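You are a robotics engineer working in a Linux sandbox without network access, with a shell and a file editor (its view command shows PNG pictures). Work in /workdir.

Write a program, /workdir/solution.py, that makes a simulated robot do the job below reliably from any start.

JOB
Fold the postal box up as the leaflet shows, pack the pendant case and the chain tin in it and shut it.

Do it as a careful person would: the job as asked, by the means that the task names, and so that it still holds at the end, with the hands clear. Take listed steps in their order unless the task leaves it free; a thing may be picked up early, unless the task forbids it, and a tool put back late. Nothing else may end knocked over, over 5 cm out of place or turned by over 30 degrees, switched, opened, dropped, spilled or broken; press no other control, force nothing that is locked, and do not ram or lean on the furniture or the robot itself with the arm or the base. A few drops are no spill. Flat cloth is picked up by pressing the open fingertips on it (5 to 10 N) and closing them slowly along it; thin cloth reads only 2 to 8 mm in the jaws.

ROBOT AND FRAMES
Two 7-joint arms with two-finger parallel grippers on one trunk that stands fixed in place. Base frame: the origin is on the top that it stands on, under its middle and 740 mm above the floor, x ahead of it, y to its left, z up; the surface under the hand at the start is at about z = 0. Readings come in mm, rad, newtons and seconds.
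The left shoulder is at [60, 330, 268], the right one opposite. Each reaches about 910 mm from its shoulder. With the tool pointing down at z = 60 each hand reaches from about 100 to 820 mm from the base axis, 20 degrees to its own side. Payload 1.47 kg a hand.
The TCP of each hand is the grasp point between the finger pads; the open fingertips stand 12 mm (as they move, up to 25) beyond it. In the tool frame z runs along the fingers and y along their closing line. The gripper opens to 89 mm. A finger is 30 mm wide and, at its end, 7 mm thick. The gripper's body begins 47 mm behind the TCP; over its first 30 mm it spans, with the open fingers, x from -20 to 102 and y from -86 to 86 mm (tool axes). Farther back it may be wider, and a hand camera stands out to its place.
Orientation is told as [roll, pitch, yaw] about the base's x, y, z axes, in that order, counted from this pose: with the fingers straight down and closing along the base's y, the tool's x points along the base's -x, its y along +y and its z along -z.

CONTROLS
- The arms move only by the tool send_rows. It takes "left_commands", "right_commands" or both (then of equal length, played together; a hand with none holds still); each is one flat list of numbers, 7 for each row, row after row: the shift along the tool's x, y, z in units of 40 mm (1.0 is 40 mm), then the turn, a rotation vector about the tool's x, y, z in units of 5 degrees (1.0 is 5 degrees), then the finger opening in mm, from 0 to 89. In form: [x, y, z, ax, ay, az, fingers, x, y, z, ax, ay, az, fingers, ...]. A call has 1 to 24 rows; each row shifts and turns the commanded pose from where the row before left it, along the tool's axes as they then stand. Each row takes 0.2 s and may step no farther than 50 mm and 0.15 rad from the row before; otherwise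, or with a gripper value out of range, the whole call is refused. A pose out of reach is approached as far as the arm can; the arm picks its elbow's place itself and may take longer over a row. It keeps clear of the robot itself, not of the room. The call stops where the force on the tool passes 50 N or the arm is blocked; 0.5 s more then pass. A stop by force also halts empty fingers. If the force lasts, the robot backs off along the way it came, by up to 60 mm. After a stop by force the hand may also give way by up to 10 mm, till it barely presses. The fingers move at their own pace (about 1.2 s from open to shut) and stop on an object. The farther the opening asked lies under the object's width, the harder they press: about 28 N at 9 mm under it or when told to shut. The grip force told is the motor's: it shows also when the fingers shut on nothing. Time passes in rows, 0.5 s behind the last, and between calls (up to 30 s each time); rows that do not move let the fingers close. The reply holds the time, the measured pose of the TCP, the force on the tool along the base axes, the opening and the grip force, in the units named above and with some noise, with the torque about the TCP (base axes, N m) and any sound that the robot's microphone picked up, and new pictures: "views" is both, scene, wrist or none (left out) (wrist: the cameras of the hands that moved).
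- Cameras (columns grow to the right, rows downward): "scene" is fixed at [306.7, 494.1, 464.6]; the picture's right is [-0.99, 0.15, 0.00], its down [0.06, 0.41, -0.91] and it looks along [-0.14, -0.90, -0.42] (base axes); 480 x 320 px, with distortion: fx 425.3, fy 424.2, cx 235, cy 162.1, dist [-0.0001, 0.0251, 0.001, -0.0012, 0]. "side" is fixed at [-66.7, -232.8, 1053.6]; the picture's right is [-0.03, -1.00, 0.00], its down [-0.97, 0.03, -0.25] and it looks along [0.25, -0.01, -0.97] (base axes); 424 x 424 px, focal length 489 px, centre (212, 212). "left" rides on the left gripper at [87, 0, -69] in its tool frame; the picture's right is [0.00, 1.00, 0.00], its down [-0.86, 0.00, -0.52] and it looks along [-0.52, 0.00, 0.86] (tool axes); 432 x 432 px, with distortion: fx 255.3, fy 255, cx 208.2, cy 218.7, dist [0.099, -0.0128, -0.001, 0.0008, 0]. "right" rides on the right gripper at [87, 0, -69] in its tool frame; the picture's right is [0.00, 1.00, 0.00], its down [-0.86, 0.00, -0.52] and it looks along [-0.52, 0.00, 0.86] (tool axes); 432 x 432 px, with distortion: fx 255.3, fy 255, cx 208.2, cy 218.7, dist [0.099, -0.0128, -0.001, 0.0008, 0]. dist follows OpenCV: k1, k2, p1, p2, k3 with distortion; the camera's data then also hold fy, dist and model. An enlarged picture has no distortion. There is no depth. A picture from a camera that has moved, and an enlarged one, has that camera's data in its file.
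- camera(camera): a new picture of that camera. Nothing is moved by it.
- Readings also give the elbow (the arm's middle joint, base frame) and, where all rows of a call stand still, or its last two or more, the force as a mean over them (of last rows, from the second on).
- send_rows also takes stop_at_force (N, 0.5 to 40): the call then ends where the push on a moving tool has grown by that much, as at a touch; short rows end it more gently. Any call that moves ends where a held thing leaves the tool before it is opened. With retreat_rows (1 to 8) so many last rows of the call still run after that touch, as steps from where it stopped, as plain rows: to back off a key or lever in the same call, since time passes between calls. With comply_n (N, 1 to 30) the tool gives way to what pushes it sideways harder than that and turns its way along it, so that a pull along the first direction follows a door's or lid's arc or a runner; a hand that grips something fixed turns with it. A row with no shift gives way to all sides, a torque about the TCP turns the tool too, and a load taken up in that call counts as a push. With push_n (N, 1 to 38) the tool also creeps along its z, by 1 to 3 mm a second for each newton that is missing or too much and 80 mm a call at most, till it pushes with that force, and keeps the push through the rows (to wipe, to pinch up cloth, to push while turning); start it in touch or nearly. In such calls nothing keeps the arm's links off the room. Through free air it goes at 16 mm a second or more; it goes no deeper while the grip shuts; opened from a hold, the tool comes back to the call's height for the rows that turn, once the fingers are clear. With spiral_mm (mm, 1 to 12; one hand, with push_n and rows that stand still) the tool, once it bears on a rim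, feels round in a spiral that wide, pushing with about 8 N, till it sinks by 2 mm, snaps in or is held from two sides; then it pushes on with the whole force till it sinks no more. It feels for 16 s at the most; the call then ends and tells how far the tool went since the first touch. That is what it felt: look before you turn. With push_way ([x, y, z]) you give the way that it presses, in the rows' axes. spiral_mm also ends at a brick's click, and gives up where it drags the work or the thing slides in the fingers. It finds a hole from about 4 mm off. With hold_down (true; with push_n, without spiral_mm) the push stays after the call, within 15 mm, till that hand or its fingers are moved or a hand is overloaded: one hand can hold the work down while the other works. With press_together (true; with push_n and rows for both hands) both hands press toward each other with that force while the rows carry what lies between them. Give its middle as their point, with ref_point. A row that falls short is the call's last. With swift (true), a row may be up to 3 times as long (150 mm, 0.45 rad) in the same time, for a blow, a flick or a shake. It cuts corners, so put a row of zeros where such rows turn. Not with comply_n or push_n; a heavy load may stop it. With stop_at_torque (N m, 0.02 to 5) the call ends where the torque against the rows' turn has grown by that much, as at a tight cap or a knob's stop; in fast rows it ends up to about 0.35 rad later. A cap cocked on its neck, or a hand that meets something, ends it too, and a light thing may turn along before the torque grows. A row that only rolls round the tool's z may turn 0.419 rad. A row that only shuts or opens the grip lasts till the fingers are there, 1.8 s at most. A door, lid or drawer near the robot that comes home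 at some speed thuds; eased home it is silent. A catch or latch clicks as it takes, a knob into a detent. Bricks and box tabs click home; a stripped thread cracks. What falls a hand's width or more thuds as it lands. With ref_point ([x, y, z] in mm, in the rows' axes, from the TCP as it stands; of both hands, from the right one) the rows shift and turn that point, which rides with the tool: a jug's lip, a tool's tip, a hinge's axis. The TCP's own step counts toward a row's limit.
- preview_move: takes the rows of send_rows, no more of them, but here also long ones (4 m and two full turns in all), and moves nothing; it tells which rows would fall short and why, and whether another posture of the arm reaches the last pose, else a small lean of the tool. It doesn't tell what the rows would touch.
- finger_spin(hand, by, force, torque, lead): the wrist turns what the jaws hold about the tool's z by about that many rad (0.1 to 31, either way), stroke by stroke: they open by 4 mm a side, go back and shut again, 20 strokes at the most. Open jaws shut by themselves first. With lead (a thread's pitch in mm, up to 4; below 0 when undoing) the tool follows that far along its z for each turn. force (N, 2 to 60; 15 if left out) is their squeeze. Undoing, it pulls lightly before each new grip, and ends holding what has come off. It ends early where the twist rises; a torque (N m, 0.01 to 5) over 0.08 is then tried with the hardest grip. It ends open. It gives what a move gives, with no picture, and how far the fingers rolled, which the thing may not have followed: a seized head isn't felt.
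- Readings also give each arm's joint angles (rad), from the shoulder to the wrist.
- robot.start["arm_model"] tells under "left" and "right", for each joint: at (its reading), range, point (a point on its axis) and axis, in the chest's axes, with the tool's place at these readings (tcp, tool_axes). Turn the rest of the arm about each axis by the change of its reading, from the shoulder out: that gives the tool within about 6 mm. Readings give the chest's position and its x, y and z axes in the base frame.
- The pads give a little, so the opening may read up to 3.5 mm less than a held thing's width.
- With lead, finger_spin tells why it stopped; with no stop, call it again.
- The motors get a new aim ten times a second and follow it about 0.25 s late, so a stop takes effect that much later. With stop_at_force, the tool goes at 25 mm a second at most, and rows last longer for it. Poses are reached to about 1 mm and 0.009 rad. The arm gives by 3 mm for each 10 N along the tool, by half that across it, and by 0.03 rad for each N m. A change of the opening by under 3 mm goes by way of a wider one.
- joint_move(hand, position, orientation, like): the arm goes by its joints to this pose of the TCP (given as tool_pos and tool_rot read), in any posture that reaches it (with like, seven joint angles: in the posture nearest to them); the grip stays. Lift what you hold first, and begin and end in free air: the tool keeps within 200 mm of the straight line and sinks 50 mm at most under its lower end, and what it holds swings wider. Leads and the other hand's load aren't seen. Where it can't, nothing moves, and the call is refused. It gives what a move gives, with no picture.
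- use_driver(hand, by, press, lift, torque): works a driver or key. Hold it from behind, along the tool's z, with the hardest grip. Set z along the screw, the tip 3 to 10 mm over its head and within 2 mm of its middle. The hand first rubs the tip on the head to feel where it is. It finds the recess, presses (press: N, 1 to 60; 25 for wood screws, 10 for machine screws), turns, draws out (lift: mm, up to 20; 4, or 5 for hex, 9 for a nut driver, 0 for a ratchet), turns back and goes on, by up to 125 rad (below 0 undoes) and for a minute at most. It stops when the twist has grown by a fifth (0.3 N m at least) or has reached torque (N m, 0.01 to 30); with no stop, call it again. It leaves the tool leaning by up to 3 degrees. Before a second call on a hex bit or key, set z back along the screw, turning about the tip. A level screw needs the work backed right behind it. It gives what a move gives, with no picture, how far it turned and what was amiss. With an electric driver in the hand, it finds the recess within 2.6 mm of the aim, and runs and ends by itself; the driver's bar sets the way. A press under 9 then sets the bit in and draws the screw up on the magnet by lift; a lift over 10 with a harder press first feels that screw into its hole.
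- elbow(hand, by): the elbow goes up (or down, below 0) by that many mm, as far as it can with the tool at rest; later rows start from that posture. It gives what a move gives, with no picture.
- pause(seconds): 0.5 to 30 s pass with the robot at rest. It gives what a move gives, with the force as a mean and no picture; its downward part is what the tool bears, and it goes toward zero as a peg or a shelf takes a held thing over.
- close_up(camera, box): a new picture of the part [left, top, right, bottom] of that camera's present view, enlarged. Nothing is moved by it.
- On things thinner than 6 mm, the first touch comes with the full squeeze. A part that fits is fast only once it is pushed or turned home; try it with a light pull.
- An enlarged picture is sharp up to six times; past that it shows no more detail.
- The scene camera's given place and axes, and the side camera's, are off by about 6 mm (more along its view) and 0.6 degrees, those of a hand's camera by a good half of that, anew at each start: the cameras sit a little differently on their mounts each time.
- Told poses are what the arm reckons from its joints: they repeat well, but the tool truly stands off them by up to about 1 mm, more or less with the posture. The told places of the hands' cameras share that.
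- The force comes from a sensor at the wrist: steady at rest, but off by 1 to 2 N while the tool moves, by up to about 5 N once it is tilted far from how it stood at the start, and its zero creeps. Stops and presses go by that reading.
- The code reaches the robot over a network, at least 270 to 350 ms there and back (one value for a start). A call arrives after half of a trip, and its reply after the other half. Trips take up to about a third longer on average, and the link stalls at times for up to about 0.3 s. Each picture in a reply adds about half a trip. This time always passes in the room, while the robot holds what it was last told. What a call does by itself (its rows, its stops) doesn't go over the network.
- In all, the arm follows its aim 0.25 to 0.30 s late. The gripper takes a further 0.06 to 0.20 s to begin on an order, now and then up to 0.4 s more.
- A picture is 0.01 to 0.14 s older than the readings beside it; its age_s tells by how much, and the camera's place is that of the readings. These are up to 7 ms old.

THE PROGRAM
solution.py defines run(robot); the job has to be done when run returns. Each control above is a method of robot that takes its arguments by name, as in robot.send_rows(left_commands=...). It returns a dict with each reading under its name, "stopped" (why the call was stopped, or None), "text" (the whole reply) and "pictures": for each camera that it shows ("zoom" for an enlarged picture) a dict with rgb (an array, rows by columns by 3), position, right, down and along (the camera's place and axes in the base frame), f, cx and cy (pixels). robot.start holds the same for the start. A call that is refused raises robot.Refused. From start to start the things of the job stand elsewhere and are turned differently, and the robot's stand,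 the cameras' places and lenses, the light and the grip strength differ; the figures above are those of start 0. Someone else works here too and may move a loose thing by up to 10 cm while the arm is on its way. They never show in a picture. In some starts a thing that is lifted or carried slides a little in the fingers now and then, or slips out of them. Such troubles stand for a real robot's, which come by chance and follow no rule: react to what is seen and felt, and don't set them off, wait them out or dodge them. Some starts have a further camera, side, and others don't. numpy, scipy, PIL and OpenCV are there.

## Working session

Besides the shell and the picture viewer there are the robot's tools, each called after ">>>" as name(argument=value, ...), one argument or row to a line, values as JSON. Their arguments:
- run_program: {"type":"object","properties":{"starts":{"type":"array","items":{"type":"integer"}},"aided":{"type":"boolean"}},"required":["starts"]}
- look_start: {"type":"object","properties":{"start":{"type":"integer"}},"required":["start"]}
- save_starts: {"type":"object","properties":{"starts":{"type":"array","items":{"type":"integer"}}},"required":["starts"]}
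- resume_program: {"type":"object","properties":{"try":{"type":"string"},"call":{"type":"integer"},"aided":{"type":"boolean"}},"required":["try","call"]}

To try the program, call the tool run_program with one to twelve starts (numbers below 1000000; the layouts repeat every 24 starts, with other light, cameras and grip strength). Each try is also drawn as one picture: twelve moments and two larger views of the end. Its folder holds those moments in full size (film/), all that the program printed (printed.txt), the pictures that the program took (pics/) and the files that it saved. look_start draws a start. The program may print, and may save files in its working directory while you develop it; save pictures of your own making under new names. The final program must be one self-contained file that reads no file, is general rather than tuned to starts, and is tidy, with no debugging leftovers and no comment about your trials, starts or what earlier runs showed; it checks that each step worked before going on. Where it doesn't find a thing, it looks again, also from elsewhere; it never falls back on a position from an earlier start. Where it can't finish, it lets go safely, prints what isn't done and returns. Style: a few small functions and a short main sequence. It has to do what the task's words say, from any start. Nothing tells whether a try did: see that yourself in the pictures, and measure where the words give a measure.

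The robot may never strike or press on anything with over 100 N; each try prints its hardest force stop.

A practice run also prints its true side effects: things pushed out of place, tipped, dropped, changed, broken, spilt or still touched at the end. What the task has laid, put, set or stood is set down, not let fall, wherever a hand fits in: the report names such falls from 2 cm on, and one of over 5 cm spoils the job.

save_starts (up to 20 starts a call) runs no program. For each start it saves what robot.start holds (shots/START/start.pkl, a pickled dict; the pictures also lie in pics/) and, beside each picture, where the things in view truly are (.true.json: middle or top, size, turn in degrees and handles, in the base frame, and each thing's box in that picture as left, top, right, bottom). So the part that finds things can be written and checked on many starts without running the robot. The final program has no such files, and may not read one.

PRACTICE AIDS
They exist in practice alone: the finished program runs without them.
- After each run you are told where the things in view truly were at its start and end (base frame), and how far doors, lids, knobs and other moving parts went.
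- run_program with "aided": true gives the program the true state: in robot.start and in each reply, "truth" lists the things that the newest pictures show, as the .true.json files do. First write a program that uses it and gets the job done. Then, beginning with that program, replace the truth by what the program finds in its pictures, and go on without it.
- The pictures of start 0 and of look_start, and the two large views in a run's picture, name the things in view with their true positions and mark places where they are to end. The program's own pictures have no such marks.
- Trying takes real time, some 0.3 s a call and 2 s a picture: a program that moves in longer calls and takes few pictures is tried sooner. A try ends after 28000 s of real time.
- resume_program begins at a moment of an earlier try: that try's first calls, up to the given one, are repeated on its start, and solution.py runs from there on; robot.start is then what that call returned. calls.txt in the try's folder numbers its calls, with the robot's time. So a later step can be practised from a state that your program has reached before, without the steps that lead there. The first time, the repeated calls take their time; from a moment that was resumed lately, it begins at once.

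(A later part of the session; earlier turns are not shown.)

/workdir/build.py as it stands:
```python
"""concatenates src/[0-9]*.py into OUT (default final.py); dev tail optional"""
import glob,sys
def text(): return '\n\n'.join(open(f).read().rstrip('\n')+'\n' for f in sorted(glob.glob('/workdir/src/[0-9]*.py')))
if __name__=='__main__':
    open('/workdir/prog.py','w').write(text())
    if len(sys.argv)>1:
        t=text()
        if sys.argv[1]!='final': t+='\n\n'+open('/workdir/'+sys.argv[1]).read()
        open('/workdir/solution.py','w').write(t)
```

>>> resume_program(
  try="057_start219",
  call=56,
)

```text
start 219: the program ran to its end; ended at 183 s after 28 calls; force stops 0; side effects: none; picture: runs/059_start219/film.png
truly, at the start (base frame, mm): postal box middle [176.0, 117.0, 2.0], turned -77.0 degrees; pendant case middle [174.0, -179.0, 19.0], turned 121.0 degrees; postal box inside top [178.0, 117.0, 3.0], turned -77.0 degrees; chain tin middle [255.0, -130.0, 18.0], turned 121.0 degrees; postal box leaflet middle [573.0, 54.0, 133.0], turned -94.0 degrees; postal box lid flap middle [446.0, 177.0, 2.0], turned to 0.0 degrees (shut 90.0, open 0.0); postal box lid middle [361.0, 158.0, 2.0], turned to 0.0 degrees (shut 90.0, open 0.0); postal box left lid wing middle [342.0, 258.0, 2.0], turned to 0.0 degrees (shut 90.0, open 0.0); postal box right lid wing middle [386.0, 60.0, 2.0], turned to 0.0 degrees (shut 90.0, open 0.0); postal box back wall middle [271.0, 138.0, 2.0], turned to -0.0 degrees (shut 90.0, open 0.0); postal box right back ear middle [295.0, 29.0, 2.0], turned to 0.0 degrees (shut 90.0, open 0.0); order board middle [215.0, -155.0, 5.0], turned 121.0 degrees; postal box left back ear middle [246.0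, 247.0, 2.0], turned to 0.0 degrees (shut 90.0, open 0.0); postal box right side middle [201.0, 7.0, 2.0], turned to -0.0 degrees (shut 90.0, open 0.0); postal box left side middle [152.0, 226.0, 2.0], turned to -0.0 degrees (shut 90.0, open 0.0); postal box right front ear middle [105.0, -14.0, 2.0], turned to -0.0 degrees (shut 90.0, open 0.0)
truly, at the end (base frame, mm): postal box middle [355.0, 397.0, 2.0], turned -47.0 degrees; pendant case middle [174.0, -179.0, 19.0], turned 121.0 degrees; postal box inside top [356.0, 398.0, 3.0], turned -47.0 degrees; chain tin middle [255.0, -130.0, 18.0], turned 121.0 degrees; postal box right side middle [414.0, 334.0, 27.0], turned to 90.0 degrees (shut 90.0, open 0.0); postal box left side middle [297.0, 460.0, 27.0], turned to 91.9 degrees (shut 90.0, open 0.0); postal box left back ear middle [354.0, 534.0, 28.0], turned to -32.4 degrees (shut 90.0, open 0.0); postal box right front ear middle [353.0, 260.0, 27.0], turned to -25.8 degrees (shut 90.0, open 0.0); postal box right back ear middle [491.0, 388.0, 27.0], turned to -25.8 degrees (shut 90.0, open 0.0); postal box left front ear middle [218.0, 408.0, 28.0], turned to -32.4 degrees (shut 90.0, open 0.0); postal box front wall middle [284.0, 331.0, 2.0], turned to 0.0 degrees (shut 90.0, open 0.0); postal box wall top middle [263.0, 311.0, 2.0], turned to -0.0 degrees (shut 90.0, open 0.0); postal box back wall middle [427.0, 463.0, 2.0], turned to 0.0 degrees (shut 90.0, open 0.0); postal box inner wall middle [242.0, 292.0, 2.0], turned to -0.0 degrees (shut 90.0, open 0.0); postal box left lid wing middle [428.0, 602.0, 2.0], turned to 0.1 degrees (shut 90.0, open 0.0); polishing cloth middle [336.0, 696.0, 17.0], its own corners [[271.0, 756.0, 12.0], [249.0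, 683.0, 10.0], [399.0, 676.0, 1.0], [387.0, 793.0, 1.0]], 25% lying open
truly, parts that move: postal box lid flap turns from 90 (shut) to 0 (open) degrees: 0 at the start, 0 to 0 on the way, 0 at the end; postal box lid turns from 90 (shut) to 0 (open) degrees: 0 at the start, -0.1 to 0 on the way, 0 at the end; postal box left lid wing turns from 90 (shut) to 0 (open) degrees: 0 at the start, 0 to 0.1 on the way, 0.1 at the end; postal box right lid wing turns from 90 (shut) to 0 (open) degrees: 0 at the start, 0 to 0 on the way, 0 at the end; postal box back wall turns from 90 (shut) to 0 (open) degrees: -0 at the start, -0 to 0.2 on the way, 0 at the end; postal box right back ear turns from 90 (shut) to 0 (open) degrees: 0 at the start, -50.1 to 0 on the way, -25.8 at the end; postal box left back ear turns from 90 (shut) to 0 (open) degrees: 0 at the start, -60.1 to 0.3 on the way, -32.4 at the end; postal box right side turns from 90 (shut) to 0 (open) degrees: -0 at the start, -0 to 152.2 on the way, 90 at the end
giving up, dev stop; not done: right front ear, right back ear, left front ear, left back ear, front wall, inner wall, back wall, right wing, left wing, flap, pendant case, chain tin, lid, lid's edge
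```

```bash
cd /workdir; sed -i "s/^STOP_AT=.*/STOP_AT=()/" tail.py; python3 build.py final; cp solution.py final_b.py; md5sum solution.py; python3 -m pyflakes solution.py 2>&1 | head; wc -l solution.py; tail -8 solution.py
```

```text
30a44c9786b606fbba2e134996a9fa11  solution.py
python3.13: No module named pyflakes
2129 solution.py

def run(robot):
    job = Job(robot)
    try:
        job.work()
    except (Failure, Upset) as failure:
        print(f"giving up, {failure}; not done:", ", ".join(step.name for stage in job.stages for step in stage))
    job.finish()
```

>>> run_program(
  starts=[200,201,202,203,204,205,206,207,208,209,210,211],
)

```text
start 200: the program ran to its end; ended at 1041 s after 505 calls; force stops 0; side effects: none; picture: runs/060_start200/film.png
truly, at the start (base frame, mm): postal box middle [193.0, 130.0, 2.0], turned -55.0 degrees; pendant case middle [284.0, -104.0, 19.0], turned -64.0 degrees; postal box inside top [194.0, 131.0, 3.0], turned -55.0 degrees; chain tin middle [200.0, -145.0, 18.0], turned -64.0 degrees; postal box leaflet middle [580.0, 154.0, 133.0], turned -85.0 degrees; postal box right lid wing middle [408.0, 157.0, 2.0], turned to 0.0 degrees (shut 90.0, open 0.0); postal box lid middle [348.0, 238.0, 2.0], turned to 0.0 degrees (shut 90.0, open 0.0); postal box lid flap middle [420.0, 288.0, 2.0], turned to 0.0 degrees (shut 90.0, open 0.0); postal box right back ear middle [336.0, 94.0, 2.0], turned to 0.0 degrees (shut 90.0, open 0.0); order board middle [242.0, -124.0, 5.0], turned -64.0 degrees; postal box back wall middle [273.0, 186.0, 2.0], turned to -0.0 degrees (shut 90.0, open 0.0); postal box left lid wing middle [293.0, 323.0, 2.0], turned to 0.0 degrees (shut 90.0, open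 0.0); postal box right side middle [256.0, 38.0, 2.0], turned to -0.0 degrees (shut 90.0, open 0.0); postal box left back ear middle [208.0, 278.0, 2.0], turned to 0.0 degrees (shut 90.0, open 0.0); postal box right front ear middle [176.0, -17.0, 2.0], turned to -0.0 degrees (shut 90.0, open 0.0); postal box left side middle [129.0, 223.0, 2.0], turned to -0.0 degrees (shut 90.0, open 0.0)
truly, at the end (base frame, mm): postal box middle [273.0, 391.0, 2.0], turned 176.0 degrees; pendant case middle [227.0, 392.0, 13.0], turned 90.0 degrees; postal box inside top [273.0, 389.0, 3.0], turned 176.0 degrees; chain tin middle [316.0, 385.0, 12.0], turned -69.0 degrees; postal box wall top middle [277.0, 459.0, 52.0], turned to 94.4 degrees (shut 90.0, open 0.0); postal box lid middle [272.0, 384.0, 52.0], turned to 93.0 degrees (shut 90.0, open 0.0); postal box lid flap middle [277.0, 451.0, 30.0], turned to 86.7 degrees (shut 90.0, open 0.0); postal box front wall middle [277.0, 462.0, 27.0], turned to 89.5 degrees (shut 90.0, open 0.0); postal box inner wall middle [277.0, 455.0, 27.0], turned to 84.8 degrees (shut 90.0, open 0.0); postal box left front ear middle [334.0, 455.0, 27.0], turned to 89.6 degrees (shut 90.0, open 0.0); postal box right front ear middle [220.0, 463.0, 27.0], turned to 89.6 degrees (shut 90.0, open 0.0); postal box left lid wing middle [353.0, 381.0, 33.0], turned to 95.1 degrees (shut 90.0, open 0.0); postal box left side middle [359.0, 385.0, 27.0], turned to 89.8 degrees (shut 90.0, open 0.0); postal box right lid wing middle [192.0, 392.0, 33.0], turned to 95.3 degrees (shut 90.0, open 0.0); postal box right side middle [186.0, 396.0, 27.0], turned to 90.0 degrees (shut 90.0, open 0.0); order board middle [242.0, -124.0, 5.0], turned -64.0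 degrees
truly, parts that move: postal box right lid wing turns from 90 (shut) to 0 (open) degrees: 0 at the start, 0 to 168.5 on the way, 95.3 at the end; postal box lid turns from 90 (shut) to 0 (open) degrees: 0 at the start, -0.1 to 93 on the way, 93 at the end; postal box lid flap turns from 90 (shut) to 0 (open) degrees: 0 at the start, -4.3 to 103.3 on the way, 86.7 at the end; postal box right back ear turns from 90 (shut) to 0 (open) degrees: 0 at the start, -52.9 to 166.4 on the way, 89.5 at the end; postal box back wall turns from 90 (shut) to 0 (open) degrees: -0 at the start, -0.8 to 90.5 on the way, 87.6 at the end; postal box left lid wing turns from 90 (shut) to 0 (open) degrees: 0 at the start, 0 to 168.5 on the way, 95.1 at the end; postal box right side turns from 90 (shut) to 0 (open) degrees: -0 at the start, -0 to 153 on the way, 90 at the end; postal box left back ear turns from 90 (shut) to 0 (open) degrees: 0 at the start, -57.1 to 163.1 on the way, 89.5 at the end

start 201: the program ran to its end; ended at 1111 s after 551 calls; force stops 0; side effects: none; picture: runs/060_start201/film.png
truly, at the start (base frame, mm): postal box middle [160.0, 141.0, 2.0], turned -114.0 degrees; pendant case middle [259.0, -211.0, 19.0], turned -76.0 degrees; postal box inside top [162.0, 140.0, 3.0], turned -114.0 degrees; chain tin middle [167.0, -233.0, 18.0], turned -76.0 degrees; postal box leaflet middle [588.0, -12.0, 133.0], turned -88.0 degrees; postal box right lid wing middle [296.0, -29.0, 2.0], turned to 0.0 degrees (shut 90.0, open 0.0); postal box lid flap middle [414.0, 30.0, 2.0], turned to 0.0 degrees (shut 90.0, open 0.0); order board middle [213.0, -222.0, 5.0], turned -76.0 degrees; postal box left lid wing middle [377.0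, 157.0, 2.0], turned to 0.0 degrees (shut 90.0, open 0.0); postal box lid middle [334.0, 65.0, 2.0], turned to 0.0 degrees (shut 90.0, open 0.0); postal box left back ear middle [294.0, 205.0, 2.0], turned to 0.0 degrees (shut 90.0, open 0.0); postal box back wall middle [250.0, 102.0, 2.0], turned to -0.0 degrees (shut 90.0, open 0.0); postal box right back ear middle [204.0, -1.0, 2.0], turned to 0.0 degrees (shut 90.0, open 0.0); postal box left side middle [205.0, 244.0, 2.0], turned to -0.0 degrees (shut 90.0, open 0.0); postal box right side middle [116.0, 38.0, 2.0], turned to -0.0 degrees (shut 90.0, open 0.0); postal box left front ear middle [116.0, 282.0, 2.0], turned to -0.0 degrees (shut 90.0, open 0.0)
truly, at the end (base frame, mm): postal box middle [294.0, 60.0, 2.0], turned -16.0 degrees; pendant case middle [333.0, 51.0, 13.0], turned -101.0 degrees; postal box inside top [295.0, 61.0, 3.0], turned -16.0 degrees; chain tin middle [253.0, 74.0, 12.0], turned 58.0 degrees; postal box wall top middle [275.0, -6.0, 52.0], turned to 94.5 degrees (shut 90.0, open 0.0); postal box lid middle [296.0, 66.0, 52.0], turned to 92.8 degrees (shut 90.0, open 0.0); postal box lid flap middle [278.0, 2.0, 31.0], turned to 86.8 degrees (shut 90.0, open 0.0); postal box front wall middle [275.0, -10.0, 27.0], turned to 89.5 degrees (shut 90.0, open 0.0); postal box inner wall middle [277.0, -3.0, 27.0], turned to 84.7 degrees (shut 90.0, open 0.0); postal box left front ear middle [220.0, 9.0, 27.0], turned to 89.6 degrees (shut 90.0, open 0.0); postal box right front ear middle [331.0, -22.0, 27.0], turned to 89.6 degrees (shut 90.0, open 0.0); postal box left lid wing middle [218.0, 85.0, 33.0], turned to 95.5 degrees (shut 90.0, open 0.0); postal box right lid wing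 middle [373.0, 41.0, 33.0], turned to 94.8 degrees (shut 90.0, open 0.0); postal box left side middle [211.0, 83.0, 27.0], turned to 89.8 degrees (shut 90.0, open 0.0); postal box right side middle [378.0, 36.0, 27.0], turned to 89.8 degrees (shut 90.0, open 0.0); postal box back wall middle [314.0, 129.0, 27.0], turned to 87.6 degrees (shut 90.0, open 0.0)
truly, parts that move: postal box right lid wing turns from 90 (shut) to 0 (open) degrees: 0 at the start, 0 to 168.2 on the way, 94.8 at the end; postal box lid flap turns from 90 (shut) to 0 (open) degrees: 0 at the start, -3.3 to 101.1 on the way, 86.8 at the end; postal box left lid wing turns from 90 (shut) to 0 (open) degrees: 0 at the start, 0 to 169.3 on the way, 95.5 at the end; postal box lid turns from 90 (shut) to 0 (open) degrees: 0 at the start, -0.3 to 92.8 on the way, 92.8 at the end; postal box left back ear turns from 90 (shut) to 0 (open) degrees: 0 at the start, -63.9 to 164 on the way, 89.4 at the end; postal box back wall turns from 90 (shut) to 0 (open) degrees: -0 at the start, -0.7 to 90.5 on the way, 87.6 at the end; postal box right back ear turns from 90 (shut) to 0 (open) degrees: 0 at the start, -59.5 to 163.6 on the way, 89.4 at the end; postal box left side turns from 90 (shut) to 0 (open) degrees: -0 at the start, -0 to 156.3 on the way, 89.8 at the end

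start 202: the program ran to its end; ended at 1312 s after 642 calls; force stops 0; side effects: none; picture: runs/060_start202/film.png
truly, at the start (base frame, mm): postal box middle [207.0, 289.0, 2.0], turned -1.0 degrees; pendant case middle [227.0, -50.0, 19.0], turned -92.0 degrees; postal box inside top [207.0, 290.0, 3.0], turned -1.0 degrees; chain tin middle [133.0, -48.0, 18.0], turned -92.0 degrees; postal box leaflet middle [573.0, 122.0, 133.0], turned -86.0 degrees; postal box right lid wing middle [312.0, 479.0, 2.0], turned to 0.0 degrees (shut 90.0, open 0.0); postal box right back ear middle [321.0, 383.0, 2.0], turned to 0.0 degrees (shut 90.0, open 0.0); postal box lid middle [211.0, 478.0, 2.0], turned to 0.0 degrees (shut 90.0, open 0.0); postal box lid flap middle [213.0, 565.0, 2.0], turned to 0.0 degrees (shut 90.0, open 0.0); postal box back wall middle [209.0, 386.0, 2.0], turned to -0.0 degrees (shut 90.0, open 0.0); postal box right side middle [319.0, 286.0, 2.0], turned to -0.0 degrees (shut 90.0, open 0.0); postal box right front ear middle [317.0, 189.0, 2.0], turned to -0.0 degrees (shut 90.0, open 0.0); polishing cloth middle [336.0, 796.0, 17.0], its own corners [[271.0, 856.0, 12.0], [248.0, 783.0, 10.0], [398.0, 777.0, 1.0], [387.0, 893.0, 1.0]], 25% lying open; postal box left lid wing middle [110.0, 483.0, 2.0], turned to 0.0 degrees (shut 90.0, open 0.0); order board middle [180.0, -49.0, 5.0], turned -92.0 degrees; postal box inner wall middle [203.0, 134.0, 2.0], turned to -0.0 degrees (shut 90.0, open 0.0)
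truly, at the end (base frame, mm): postal box middle [321.0, 121.0, 2.0], turned -1.0 degrees; pendant case middle [358.0, 124.0, 13.0], turned -2.0 degrees; postal box inside top [321.0, 123.0, 3.0], turned -1.0 degrees; chain tin middle [285.0, 124.0, 12.0], turned -62.0 degrees; postal box wall top middle [320.0, 53.0, 52.0], turned to 91.7 degrees (shut 90.0, open 0.0); postal box lid middle [321.0, 128.0, 52.0], turned to 92.7 degrees (shut 90.0, open 0.0); postal box lid flap middle [320.0, 61.0, 31.0], turned to 86.9 degrees (shut 90.0, open 0.0); postal box inner wall middle [320.0, 56.0, 27.0], turned to 87.6 degrees (shut 90.0, open 0.0); postal box front wall middle [320.0, 49.0, 27.0], turned to 89.5 degrees (shut 90.0, open 0.0); postal box left front ear middle [263.0, 53.0, 27.0], turned to 89.6 degrees (shut 90.0, open 0.0); postal box right front ear middle [378.0, 52.0, 27.0], turned to 89.6 degrees (shut 90.0, open 0.0); postal box left lid wing middle [241.0, 126.0, 33.0], turned to 95.2 degrees (shut 90.0, open 0.0); postal box right lid wing middle [401.0, 124.0, 33.0], turned to 95.5 degrees (shut 90.0, open 0.0); postal box left side middle [234.0, 122.0, 27.0], turned to 89.5 degrees (shut 90.0, open 0.0); postal box right side middle [408.0, 120.0, 27.0], turned to 89.9 degrees (shut 90.0, open 0.0); postal box back wall middle [322.0, 194.0, 27.0], turned to 87.6 degrees (shut 90.0, open 0.0)
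truly, parts that move: postal box right lid wing turns from 90 (shut) to 0 (open) degrees: 0 at the start, 0 to 169.3 on the way, 95.5 at the end; postal box right back ear turns from 90 (shut) to 0 (open) degrees: 0 at the start, -61.1 to 166.5 on the way, 89.5 at the end; postal box lid turns from 90 (shut) to 0 (open) degrees: 0 at the start, -0.3 to 92.7 on the way, 92.7 at the end; postal box lid flap turns from 90 (shut) to 0 (open) degrees: 0 at the start, -4 to 102.8 on the way, 86.9 at the end; postal box back wall turns from 90 (shut) to 0 (open) degrees: -0 at the start, -0.9 to 90.5 on the way, 87.6 at the end; postal box right side turns from 90 (shut) to 0 (open) degrees: -0 at the start, -0 to 155.5 on the way, 89.9 at the end; postal box right front ear turns from 90 (shut) to 0 (open) degrees: -0 at the start, -61.2 to 167 on the way, 89.6 at the end; postal box left lid wing turns from 90 (shut) to 0 (open) degrees: 0 at the start, 0 to 169.5 on the way, 95.2 at the end

start 203: the program ran to its end; ended at 1124 s after 577 calls; force stops 0; side effects: none; picture: runs/060_start203/film.png
truly, at the start (base frame, mm): postal box middle [231.0, 139.0, 2.0], turned -20.0 degrees; pendant case middle [220.0, -180.0, 19.0], turned -89.0 degrees; postal box inside top [232.0, 141.0, 3.0], turned -20.0 degrees; chain tin middle [126.0, -181.0, 18.0], turned -89.0 degrees; postal box leaflet middle [571.0, 47.0, 133.0], turned -95.0 degrees; postal box right front ear middle [303.0, 9.0, 2.0], turned to -0.0 degrees (shut 90.0, open 0.0); postal box right side middle [337.0, 101.0, 2.0], turned to -0.0 degrees (shut 90.0, open 0.0); postal box right back ear middle [370.0, 192.0, 2.0], turned to 0.0 degrees (shut 90.0, open 0.0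); postal box back wall middle [265.0, 231.0, 2.0], turned to -0.0 degrees (shut 90.0, open 0.0); postal box right lid wing middle [393.0, 285.0, 2.0], turned to 0.0 degrees (shut 90.0, open 0.0); order board middle [173.0, -181.0, 5.0], turned -89.0 degrees; postal box front wall middle [198.0, 48.0, 2.0], turned to -0.0 degrees (shut 90.0, open 0.0); postal box lid middle [296.0, 317.0, 2.0], turned to 0.0 degrees (shut 90.0, open 0.0); postal box inner wall middle [178.0, -6.0, 2.0], turned to -0.0 degrees (shut 90.0, open 0.0); postal box wall top middle [188.0, 21.0, 2.0], turned to -0.0 degrees (shut 90.0, open 0.0); postal box left side middle [126.0, 178.0, 2.0], turned to -0.0 degrees (shut 90.0, open 0.0)
truly, at the end (base frame, mm): postal box middle [301.0, 293.0, 2.0], turned 180.0 degrees; pendant case middle [259.0, 291.0, 13.0], turned -96.0 degrees; postal box inside top [301.0, 291.0, 3.0], turned 180.0 degrees; chain tin middle [336.0, 289.0, 12.0], turned -151.0 degrees; postal box wall top middle [301.0, 361.0, 52.0], turned to 94.2 degrees (shut 90.0, open 0.0); postal box lid middle [301.0, 286.0, 52.0], turned to 92.9 degrees (shut 90.0, open 0.0); postal box lid flap middle [301.0, 353.0, 30.0], turned to 86.7 degrees (shut 90.0, open 0.0); postal box inner wall middle [301.0, 358.0, 27.0], turned to 85.0 degrees (shut 90.0, open 0.0); postal box front wall middle [301.0, 365.0, 27.0], turned to 89.5 degrees (shut 90.0, open 0.0); postal box left front ear middle [359.0, 361.0, 27.0], turned to 89.6 degrees (shut 90.0, open 0.0); postal box left lid wing middle [382.0, 288.0, 33.0], turned to 93.1 degrees (shut 90.0, open 0.0); postal box left side middle [387.0, 292.0, 27.0], turned to 89.8 degrees (shut 90.0, open 0.0); postal box right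 front ear middle [244.0, 362.0, 27.0], turned to 89.6 degrees (shut 90.0, open 0.0); postal box right lid wing middle [221.0, 289.0, 33.0], turned to 95.5 degrees (shut 90.0, open 0.0); postal box left back ear middle [358.0, 224.0, 27.0], turned to 89.5 degrees (shut 90.0, open 0.0); postal box back wall middle [300.0, 220.0, 27.0], turned to 87.6 degrees (shut 90.0, open 0.0)
truly, parts that move: postal box right front ear turns from 90 (shut) to 0 (open) degrees: -0 at the start, -63.5 to 163.4 on the way, 89.6 at the end; postal box right side turns from 90 (shut) to 0 (open) degrees: -0 at the start, -0 to 156.2 on the way, 90.3 at the end; postal box right back ear turns from 90 (shut) to 0 (open) degrees: 0 at the start, -63.5 to 169 on the way, 89.5 at the end; postal box back wall turns from 90 (shut) to 0 (open) degrees: -0 at the start, -0.9 to 90.5 on the way, 87.6 at the end; postal box right lid wing turns from 90 (shut) to 0 (open) degrees: 0 at the start, 0 to 170.1 on the way, 95.5 at the end; postal box front wall turns from 90 (shut) to 0 (open) degrees: -0 at the start, -0 to 90.6 on the way, 89.5 at the end; postal box lid turns from 90 (shut) to 0 (open) degrees: 0 at the start, -0.2 to 92.9 on the way, 92.9 at the end; postal box inner wall turns from 90 (shut) to 0 (open) degrees: -0 at the start, -0.5 to 109.7 on the way, 85 at the end
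anew: stopped in row 5 (left hand): the held thing left the tool; the commanded pose is now the measured one
anew: the chain tin has been moved

start 204: the program ran to its end; ended at 1151 s after 573 calls; force stops 0; side effects: none; picture: runs/060_start204/film.png
truly, at the start (base frame, mm): postal box middle [132.0, 172.0, 2.0], turned -98.0 degrees; pendant case middle [241.0, -149.0, 19.0], turned -75.0 degrees; postal box inside top [134.0, 172.0, 3.0], turned -98.0 degrees; chain tin middle [150.0, -173.0, 18.0], turned -75.0 degrees; postal box left lid wing middle [337.0, 244.0, 2.0], turned to 0.0 degrees (shut 90.0, open 0.0); postal box leaflet middle [587.0, 235.0, 133.0], turned -84.0 degrees; postal box left back ear middle [244.0, 269.0, 2.0], turned to 0.0 degrees (shut 90.0, open 0.0); postal box right lid wing middle [308.0, 44.0, 2.0], turned to 0.0 degrees (shut 90.0, open 0.0); postal box lid flap middle [406.0, 132.0, 2.0], turned to 0.0 degrees (shut 90.0, open 0.0); postal box lid middle [319.0, 145.0, 2.0], turned to 0.0 degrees (shut 90.0, open 0.0); postal box back wall middle [228.0, 158.0, 2.0], turned to -0.0 degrees (shut 90.0, open 0.0); postal box left side middle [149.0, 283.0, 2.0], turned to -0.0 degrees (shut 90.0, open 0.0); order board middle [195.0, -161.0, 5.0], turned -75.0 degrees; postal box right back ear middle [211.0, 47.0, 2.0], turned to 0.0 degrees (shut 90.0, open 0.0)
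truly, at the end (base frame, mm): postal box middle [508.0, -149.0, 2.0], turned 145.0 degrees; pendant case middle [473.0, -126.0, 13.0], turned 58.0 degrees; postal box inside top [507.0, -151.0, 3.0], turned 145.0 degrees; chain tin middle [415.0, -94.0, 24.0], turned 57.0 degrees; postal box right lid wing middle [348.0, -238.0, 80.0], turned to 95.5 degrees (shut 90.0, open 0.0); postal box lid flap middle [375.0, -339.0, 120.0], turned to 44.9 degrees (shut 90.0, open 0.0); postal box lid middle [410.0, -291.0, 62.0], turned to 5.4 degrees (shut 90.0, open 0.0); postal box right back ear middle [420.0, -174.0, 27.0], turned to 86.0 degrees (shut 90.0, open 0.0); postal box left lid wing middle [479.0, -330.0, 80.0], turned to 96.9 degrees (shut 90.0, open 0.0); postal box back wall middle [454.0, -227.0, 14.0], turned to 28.2 degrees (shut 90.0, open 0.0); postal box right side middle [437.0, -100.0, 27.0], turned to 89.9 degrees (shut 90.0, open 0.0); postal box left back ear middle [515.0, -241.0, 27.0], turned to 84.4 degrees (shut 90.0, open 0.0); postal box wall top middle [547.0, -93.0, 52.0], turned to 92.9 degrees (shut 90.0, open 0.0); postal box right front ear middle [500.0, -60.0, 27.0], turned to 89.6 degrees (shut 90.0, open 0.0); postal box inner wall middle [545.0, -96.0, 27.0], turned to 86.2 degrees (shut 90.0, open 0.0); postal box left side middle [579.0, -199.0, 27.0], turned to 89.8 degrees (shut 90.0, open 0.0)
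truly, parts that move: postal box left lid wing turns from 90 (shut) to 0 (open) degrees: 0 at the start, 0 to 170.3 on the way, 96.9 at the end; postal box left back ear turns from 90 (shut) to 0 (open) degrees: 0 at the start, -59.4 to 163.9 on the way, 84.4 at the end; postal box right lid wing turns from 90 (shut) to 0 (open) degrees: 0 at the start, 0 to 167.7 on the way, 95.5 at the end; postal box lid flap turns from 90 (shut) to 0 (open) degrees: 0 at the start, -4.1 to 91.3 on the way, 44.9 at the end; postal box lid turns from 90 (shut) to 0 (open) degrees: 0 at the start, -0.1 to 23.6 on the way, 5.4 at the end; postal box back wall turns from 90 (shut) to 0 (open) degrees: -0 at the start, -0.9 to 75.3 on the way, 28.2 at the end; postal box left side turns from 90 (shut) to 0 (open) degrees: -0 at the start, -0 to 155 on the way, 89.8 at the end; postal box right back ear turns from 90 (shut) to 0 (open) degrees: 0 at the start, -55.4 to 167.5 on the way, 86 at the end
anew: stopped (left hand): the held thing left the tool; the commanded pose is now the measured one
anew: the chain tin has been moved
anew: stopped (right hand): the held thing left the tool; the commanded pose is now the measured one
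giving up, the chain tin is not to be seen; not done: chain tin, lid, lid's edge

start 205: the program ran to its end; ended at 1051 s after 530 calls; force stops 0; side effects: none; picture: runs/060_start205/film.png
truly, at the start (base frame, mm): postal box middle [145.0, 136.0, 2.0], turned 75.0 degrees; pendant case middle [206.0, 528.0, 19.0], turned -36.0 degrees; postal box inside top [143.0, 136.0, 3.0], turned 75.0 degrees; chain tin middle [151.0, 452.0, 18.0], turned -36.0 degrees; postal box inner wall middle [294.0, 96.0, 2.0], turned to -0.0 degrees (shut 90.0, open 0.0); postal box wall top middle [267.0, 103.0, 2.0], turned to -0.0 degrees (shut 90.0, open 0.0); postal box front wall middle [239.0, 111.0, 2.0], turned to -0.0 degrees (shut 90.0, open 0.0); postal box left front ear middle [210.0, 2.0, 2.0], turned to -0.0 degrees (shut 90.0, open 0.0); postal box right front ear middle [268.0, 219.0, 2.0], turned to -0.0 degrees (shut 90.0, open 0.0); order board middle [179.0, 490.0, 5.0], turned -36.0 degrees; postal box left side middle [116.0, 27.0, 2.0], turned to -0.0 degrees (shut 90.0, open 0.0); postal box right side middle [174.0, 244.0, 2.0], turned to -0.0 degrees (shut 90.0, open 0.0)
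truly, at the end (base frame, mm): postal box middle [265.0, 134.0, 2.0], turned 178.0 degrees; pendant case middle [228.0, 134.0, 13.0], turned 0.0 degrees; postal box inside top [265.0, 132.0, 3.0], turned 178.0 degrees; chain tin middle [305.0, 130.0, 12.0], turned -68.0 degrees; postal box wall top middle [267.0, 202.0, 52.0], turned to 93.6 degrees (shut 90.0, open 0.0); postal box lid middle [265.0, 126.0, 52.0], turned to 92.8 degrees (shut 90.0, open 0.0); postal box lid flap middle [267.0, 194.0, 31.0], turned to 86.8 degrees (shut 90.0, open 0.0); postal box front wall middle [267.0, 205.0, 27.0], turned to 89.5 degrees (shut 90.0, open 0.0); postal box inner wall middle [267.0, 198.0, 27.0], turned to 85.6 degrees (shut 90.0, open 0.0); postal box right front ear middle [210.0, 204.0, 27.0], turned to 89.6 degrees (shut 90.0, open 0.0); postal box left front ear middle [324.0, 200.0, 27.0], turned to 89.6 degrees (shut 90.0, open 0.0); postal box right lid wing middle [185.0, 132.0, 33.0], turned to 95.4 degrees (shut 90.0, open 0.0); postal box left lid wing middle [345.0, 127.0, 33.0], turned to 95.5 degrees (shut 90.0, open 0.0); postal box right side middle [178.0, 136.0, 27.0], turned to 89.8 degrees (shut 90.0, open 0.0); postal box left side middle [352.0, 131.0, 27.0], turned to 89.8 degrees (shut 90.0, open 0.0); postal box back wall middle [263.0, 61.0, 27.0], turned to 87.6 degrees (shut 90.0, open 0.0)
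truly, parts that move: postal box inner wall turns from 90 (shut) to 0 (open) degrees: -0 at the start, -0.8 to 109.6 on the way, 85.6 at the end; postal box wall top turns from 90 (shut) to 0 (open) degrees: -0 at the start, -0 to 98 on the way, 93.6 at the end; postal box front wall turns from 90 (shut) to 0 (open) degrees: -0 at the start, -0.1 to 90.5 on the way, 89.5 at the end; postal box left front ear turns from 90 (shut) to 0 (open) degrees: -0 at the start, -58.6 to 168.2 on the way, 89.6 at the end; postal box right front ear turns from 90 (shut) to 0 (open) degrees: -0 at the start, -58.4 to 166.2 on the way, 89.6 at the end; postal box left side turns from 90 (shut) to 0 (open) degrees: -0 at the start, -0 to 154.7 on the way, 89.8 at the end; postal box right side turns from 90 (shut) to 0 (open) degrees: -0 at the start, -0 to 154.6 on the way, 89.8 at the end; postal box left back ear turns from 90 (shut) to 0 (open) degrees: 0 at the start, -58.6 to 164 on the way, 89.5 at the end

start 206: the program ran to its end; ended at 1020 s after 486 calls; force stops 0; side effects: none; picture: runs/060_start206/film.png
truly, at the start (base frame, mm): postal box middle [248.0, 96.0, 2.0], turned 56.0 degrees; pendant case middle [271.0, -249.0, 19.0], turned -110.0 degrees; postal box inside top [247.0, 97.0, 3.0], turned 56.0 degrees; chain tin middle [183.0, -217.0, 18.0], turned -110.0 degrees; postal box inner wall middle [376.0, 9.0, 2.0], turned to -0.0 degrees (shut 90.0, open 0.0); postal box wall top middle [353.0, 25.0, 2.0], turned to -0.0 degrees (shut 90.0, open 0.0); postal box front wall middle [329.0, 42.0, 2.0], turned to -0.0 degrees (shut 90.0, open 0.0); postal box leaflet middle [569.0, 175.0, 133.0], turned -91.0 degrees; postal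 box right front ear middle [392.0, 134.0, 2.0], turned to -0.0 degrees (shut 90.0, open 0.0); postal box left front ear middle [266.0, -51.0, 2.0], turned to -0.0 degrees (shut 90.0, open 0.0); postal box right side middle [311.0, 189.0, 2.0], turned to -0.0 degrees (shut 90.0, open 0.0); postal box left side middle [185.0, 4.0, 2.0], turned to -0.0 degrees (shut 90.0, open 0.0); order board middle [227.0, -233.0, 5.0], turned -110.0 degrees; postal box back wall middle [168.0, 151.0, 2.0], turned to -0.0 degrees (shut 90.0, open 0.0); postal box right back ear middle [231.0, 243.0, 2.0], turned to 0.0 degrees (shut 90.0, open 0.0); postal box left back ear middle [105.0, 58.0, 2.0], turned to 0.0 degrees (shut 90.0, open 0.0)
truly, at the end (base frame, mm): postal box middle [304.0, 188.0, 2.0], turned -20.0 degrees; pendant case middle [340.0, 177.0, 13.0], turned 71.0 degrees; postal box inside top [304.0, 189.0, 3.0], turned -20.0 degrees; chain tin middle [268.0, 203.0, 12.0], turned -160.0 degrees; postal box wall top middle [281.0, 123.0, 52.0], turned to 94.0 degrees (shut 90.0, open 0.0); postal box lid middle [306.0, 194.0, 52.0], turned to 92.7 degrees (shut 90.0, open 0.0); postal box lid flap middle [283.0, 131.0, 31.0], turned to 86.9 degrees (shut 90.0, open 0.0); postal box front wall middle [280.0, 120.0, 27.0], turned to 89.5 degrees (shut 90.0, open 0.0); postal box inner wall middle [282.0, 127.0, 27.0], turned to 85.2 degrees (shut 90.0, open 0.0); postal box right front ear middle [335.0, 104.0, 27.0], turned to 89.6 degrees (shut 90.0, open 0.0); postal box left front ear middle [227.0, 143.0, 27.0], turned to 89.6 degrees (shut 90.0, open 0.0); postal box right lid wing middle [380.0, 165.0, 33.0], turned to 96.7 degrees (shut 90.0, open 0.0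); postal box left lid wing middle [230.0, 219.0, 33.0], turned to 95.3 degrees (shut 90.0, open 0.0); postal box right side middle [385.0, 158.0, 27.0], turned to 89.7 degrees (shut 90.0, open 0.0); postal box left side middle [222.0, 217.0, 27.0], turned to 89.7 degrees (shut 90.0, open 0.0); postal box back wall middle [328.0, 256.0, 27.0], turned to 87.6 degrees (shut 90.0, open 0.0)
truly, parts that move: postal box inner wall turns from 90 (shut) to 0 (open) degrees: -0 at the start, -0.6 to 109.4 on the way, 85.2 at the end; postal box wall top turns from 90 (shut) to 0 (open) degrees: -0 at the start, -0 to 98.1 on the way, 94 at the end; postal box front wall turns from 90 (shut) to 0 (open) degrees: -0 at the start, -0 to 90.5 on the way, 89.5 at the end; postal box right front ear turns from 90 (shut) to 0 (open) degrees: -0 at the start, -61.8 to 160.1 on the way, 89.6 at the end; postal box left front ear turns from 90 (shut) to 0 (open) degrees: -0 at the start, -63.3 to 164 on the way, 89.6 at the end; postal box right side turns from 90 (shut) to 0 (open) degrees: -0 at the start, -0 to 155.7 on the way, 89.7 at the end; postal box left side turns from 90 (shut) to 0 (open) degrees: -0 at the start, -0 to 156.1 on the way, 89.7 at the end; postal box back wall turns from 90 (shut) to 0 (open) degrees: -0 at the start, -0.4 to 90.5 on the way, 87.6 at the end

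start 207: the program ran to its end; ended at 1059 s after 505 calls; force stops 0; side effects: none; picture: runs/060_start207/film.png
truly, at the start (base frame, mm): postal box middle [150.0, 135.0, 2.0], turned -94.0 degrees; pendant case middle [224.0, -185.0, 19.0], turned -123.0 degrees; postal box inside top [151.0, 135.0, 3.0], turned -94.0 degrees; chain tin middle [146.0, -133.0, 18.0], turned -123.0 degrees; postal box lid middle [339.0, 123.0, 2.0], turned to 0.0 degrees (shut 90.0, open 0.0); postal box lid flap middle [426.0, 118.0, 2.0], turned to 0.0 degrees (shut 90.0, open 0.0); postal box leaflet middle [603.0, 85.0, 133.0], turned -89.0 degrees; postal box left lid wing middle [348.0, 224.0, 2.0], turned to 0.0 degrees (shut 90.0, open 0.0); postal box right lid wing middle [335.0, 22.0, 2.0], turned to 0.0 degrees (shut 90.0, open 0.0); postal box back wall middle [247.0, 129.0, 2.0], turned to -0.0 degrees (shut 90.0, open 0.0); order board middle [185.0, -159.0, 5.0], turned -123.0 degrees; postal box left back ear middle [253.0, 241.0, 2.0], turned to 0.0 degrees (shut 90.0, open 0.0); postal box right back ear middle [239.0, 17.0, 2.0], turned to 0.0 degrees (shut 90.0, open 0.0); postal box left side middle [157.0, 247.0, 2.0], turned to -0.0 degrees (shut 90.0, open 0.0); postal box right side middle [143.0, 23.0, 2.0], turned to -0.0 degrees (shut 90.0, open 0.0)
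truly, at the end (base frame, mm): postal box middle [314.0, 44.0, 2.0], turned -11.0 degrees; pendant case middle [357.0, 37.0, 13.0], turned 79.0 degrees; postal box inside top [314.0, 46.0, 3.0], turned -11.0 degrees; chain tin middle [279.0, 52.0, 12.0], turned -134.0 degrees; postal box wall top middle [301.0, -23.0, 52.0], turned to 91.7 degrees (shut 90.0, open 0.0); postal box lid middle [315.0, 51.0, 52.0], turned to 92.7 degrees (shut 90.0, open 0.0); postal box lid flap middle [303.0, -15.0, 31.0], turned to 86.8 degrees (shut 90.0, open 0.0); postal box inner wall middle [302.0, -20.0, 27.0], turned to 87.7 degrees (shut 90.0, open 0.0); postal box front wall middle [301.0, -27.0, 27.0], turned to 89.5 degrees (shut 90.0, open 0.0); postal box right front ear middle [357.0, -34.0, 27.0], turned to 89.6 degrees (shut 90.0, open 0.0); postal box left front ear middle [245.0, -13.0, 27.0], turned to 89.6 degrees (shut 90.0, open 0.0); postal box right lid wing middle [393.0, 33.0, 33.0], turned to 96.4 degrees (shut 90.0, open 0.0); postal box left lid wing middle [236.0, 63.0, 33.0], turned to 95.4 degrees (shut 90.0, open 0.0); postal box right side middle [399.0, 28.0, 27.0], turned to 90.1 degrees (shut 90.0, open 0.0); postal box left side middle [229.0, 60.0, 27.0], turned to 89.9 degrees (shut 90.0, open 0.0); postal box back wall middle [327.0, 115.0, 27.0], turned to 87.6 degrees (shut 90.0, open 0.0)
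truly, parts that move: postal box lid turns from 90 (shut) to 0 (open) degrees: 0 at the start, -0.4 to 92.7 on the way, 92.7 at the end; postal box lid flap turns from 90 (shut) to 0 (open) degrees: 0 at the start, -3.5 to 100.4 on the way, 86.8 at the end; postal box left lid wing turns from 90 (shut) to 0 (open) degrees: 0 at the start, 0 to 168.7 on the way, 95.4 at the end; postal box right lid wing turns from 90 (shut) to 0 (open) degrees: 0 at the start, 0 to 170.5 on the way, 96.4 at the end; postal box back wall turns from 90 (shut) to 0 (open) degrees: -0 at the start, -0.8 to 90.5 on the way, 87.6 at the end; postal box left back ear turns from 90 (shut) to 0 (open) degrees: 0 at the start, -58.5 to 165.8 on the way, 89.4 at the end; postal box right back ear turns from 90 (shut) to 0 (open) degrees: 0 at the start, -55 to 168.2 on the way, 89.5 at the end; postal box left side turns from 90 (shut) to 0 (open) degrees: -0 at the start, -0 to 154.7 on the way, 89.9 at the end

start 208: the program ran to its end; ended at 996 s after 494 calls; force stops 0; side effects: none; picture: runs/060_start208/film.png
truly, at the start (base frame, mm): postal box middle [139.0, 140.0, 2.0], turned -78.0 degrees; pendant case middle [236.0, -207.0, 19.0], turned 150.0 degrees; postal box inside top [141.0, 140.0, 3.0], turned -78.0 degrees; chain tin middle [282.0, -125.0, 18.0], turned 150.0 degrees; postal box lid flap middle [410.0, 197.0, 2.0], turned to 0.0 degrees (shut 90.0, open 0.0); postal box left lid wing middle [306.0, 279.0, 2.0], turned to 0.0 degrees (shut 90.0, open 0.0); postal box lid middle [324.0, 179.0, 2.0], turned to 0.0 degrees (shut 90.0, open 0.0); postal box leaflet middle [603.0, 127.0, 133.0], turned -93.0 degrees; order board middle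 [259.0, -166.0, 5.0], turned 150.0 degrees; postal box right lid wing middle [348.0, 81.0, 2.0], turned to 0.0 degrees (shut 90.0, open 0.0); postal box left back ear middle [211.0, 270.0, 2.0], turned to 0.0 degrees (shut 90.0, open 0.0); postal box back wall middle [234.0, 160.0, 2.0], turned to -0.0 degrees (shut 90.0, open 0.0); postal box right back ear middle [257.0, 51.0, 2.0], turned to 0.0 degrees (shut 90.0, open 0.0); postal box right side middle [162.0, 30.0, 2.0], turned to -0.0 degrees (shut 90.0, open 0.0); postal box left side middle [116.0, 250.0, 2.0], turned to -0.0 degrees (shut 90.0, open 0.0); postal box right front ear middle [67.0, 10.0, 2.0], turned to -0.0 degrees (shut 90.0, open 0.0)
truly, at the end (base frame, mm): postal box middle [282.0, 117.0, 2.0], turned -17.0 degrees; pendant case middle [322.0, 106.0, 13.0], turned 75.0 degrees; postal box wall top middle [262.0, 51.0, 52.0], turned to 94.3 degrees (shut 90.0, open 0.0); postal box lid middle [284.0, 123.0, 52.0], turned to 92.7 degrees (shut 90.0, open 0.0); postal box lid flap middle [264.0, 59.0, 31.0], turned to 86.9 degrees (shut 90.0, open 0.0); postal box front wall middle [261.0, 48.0, 27.0], turned to 89.5 degrees (shut 90.0, open 0.0); postal box inner wall middle [263.0, 55.0, 27.0], turned to 84.9 degrees (shut 90.0, open 0.0); postal box right front ear middle [317.0, 35.0, 27.0], turned to 89.6 degrees (shut 90.0, open 0.0); postal box left front ear middle [207.0, 68.0, 27.0], turned to 89.6 degrees (shut 90.0, open 0.0); postal box right lid wing middle [359.0, 97.0, 33.0], turned to 95.8 degrees (shut 90.0, open 0.0); postal box left lid wing middle [206.0, 144.0, 33.0], turned to 95.1 degrees (shut 90.0, open 0.0); postal box right side middle [364.0, 92.0, 27.0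], turned to 89.9 degrees (shut 90.0, open 0.0); postal box left side middle [199.0, 142.0, 27.0], turned to 89.8 degrees (shut 90.0, open 0.0); order board middle [259.0, -166.0, 5.0], turned 150.0 degrees; postal box back wall middle [303.0, 186.0, 27.0], turned to 87.6 degrees (shut 90.0, open 0.0); postal box right back ear middle [357.0, 165.0, 27.0], turned to 89.5 degrees (shut 90.0, open 0.0)
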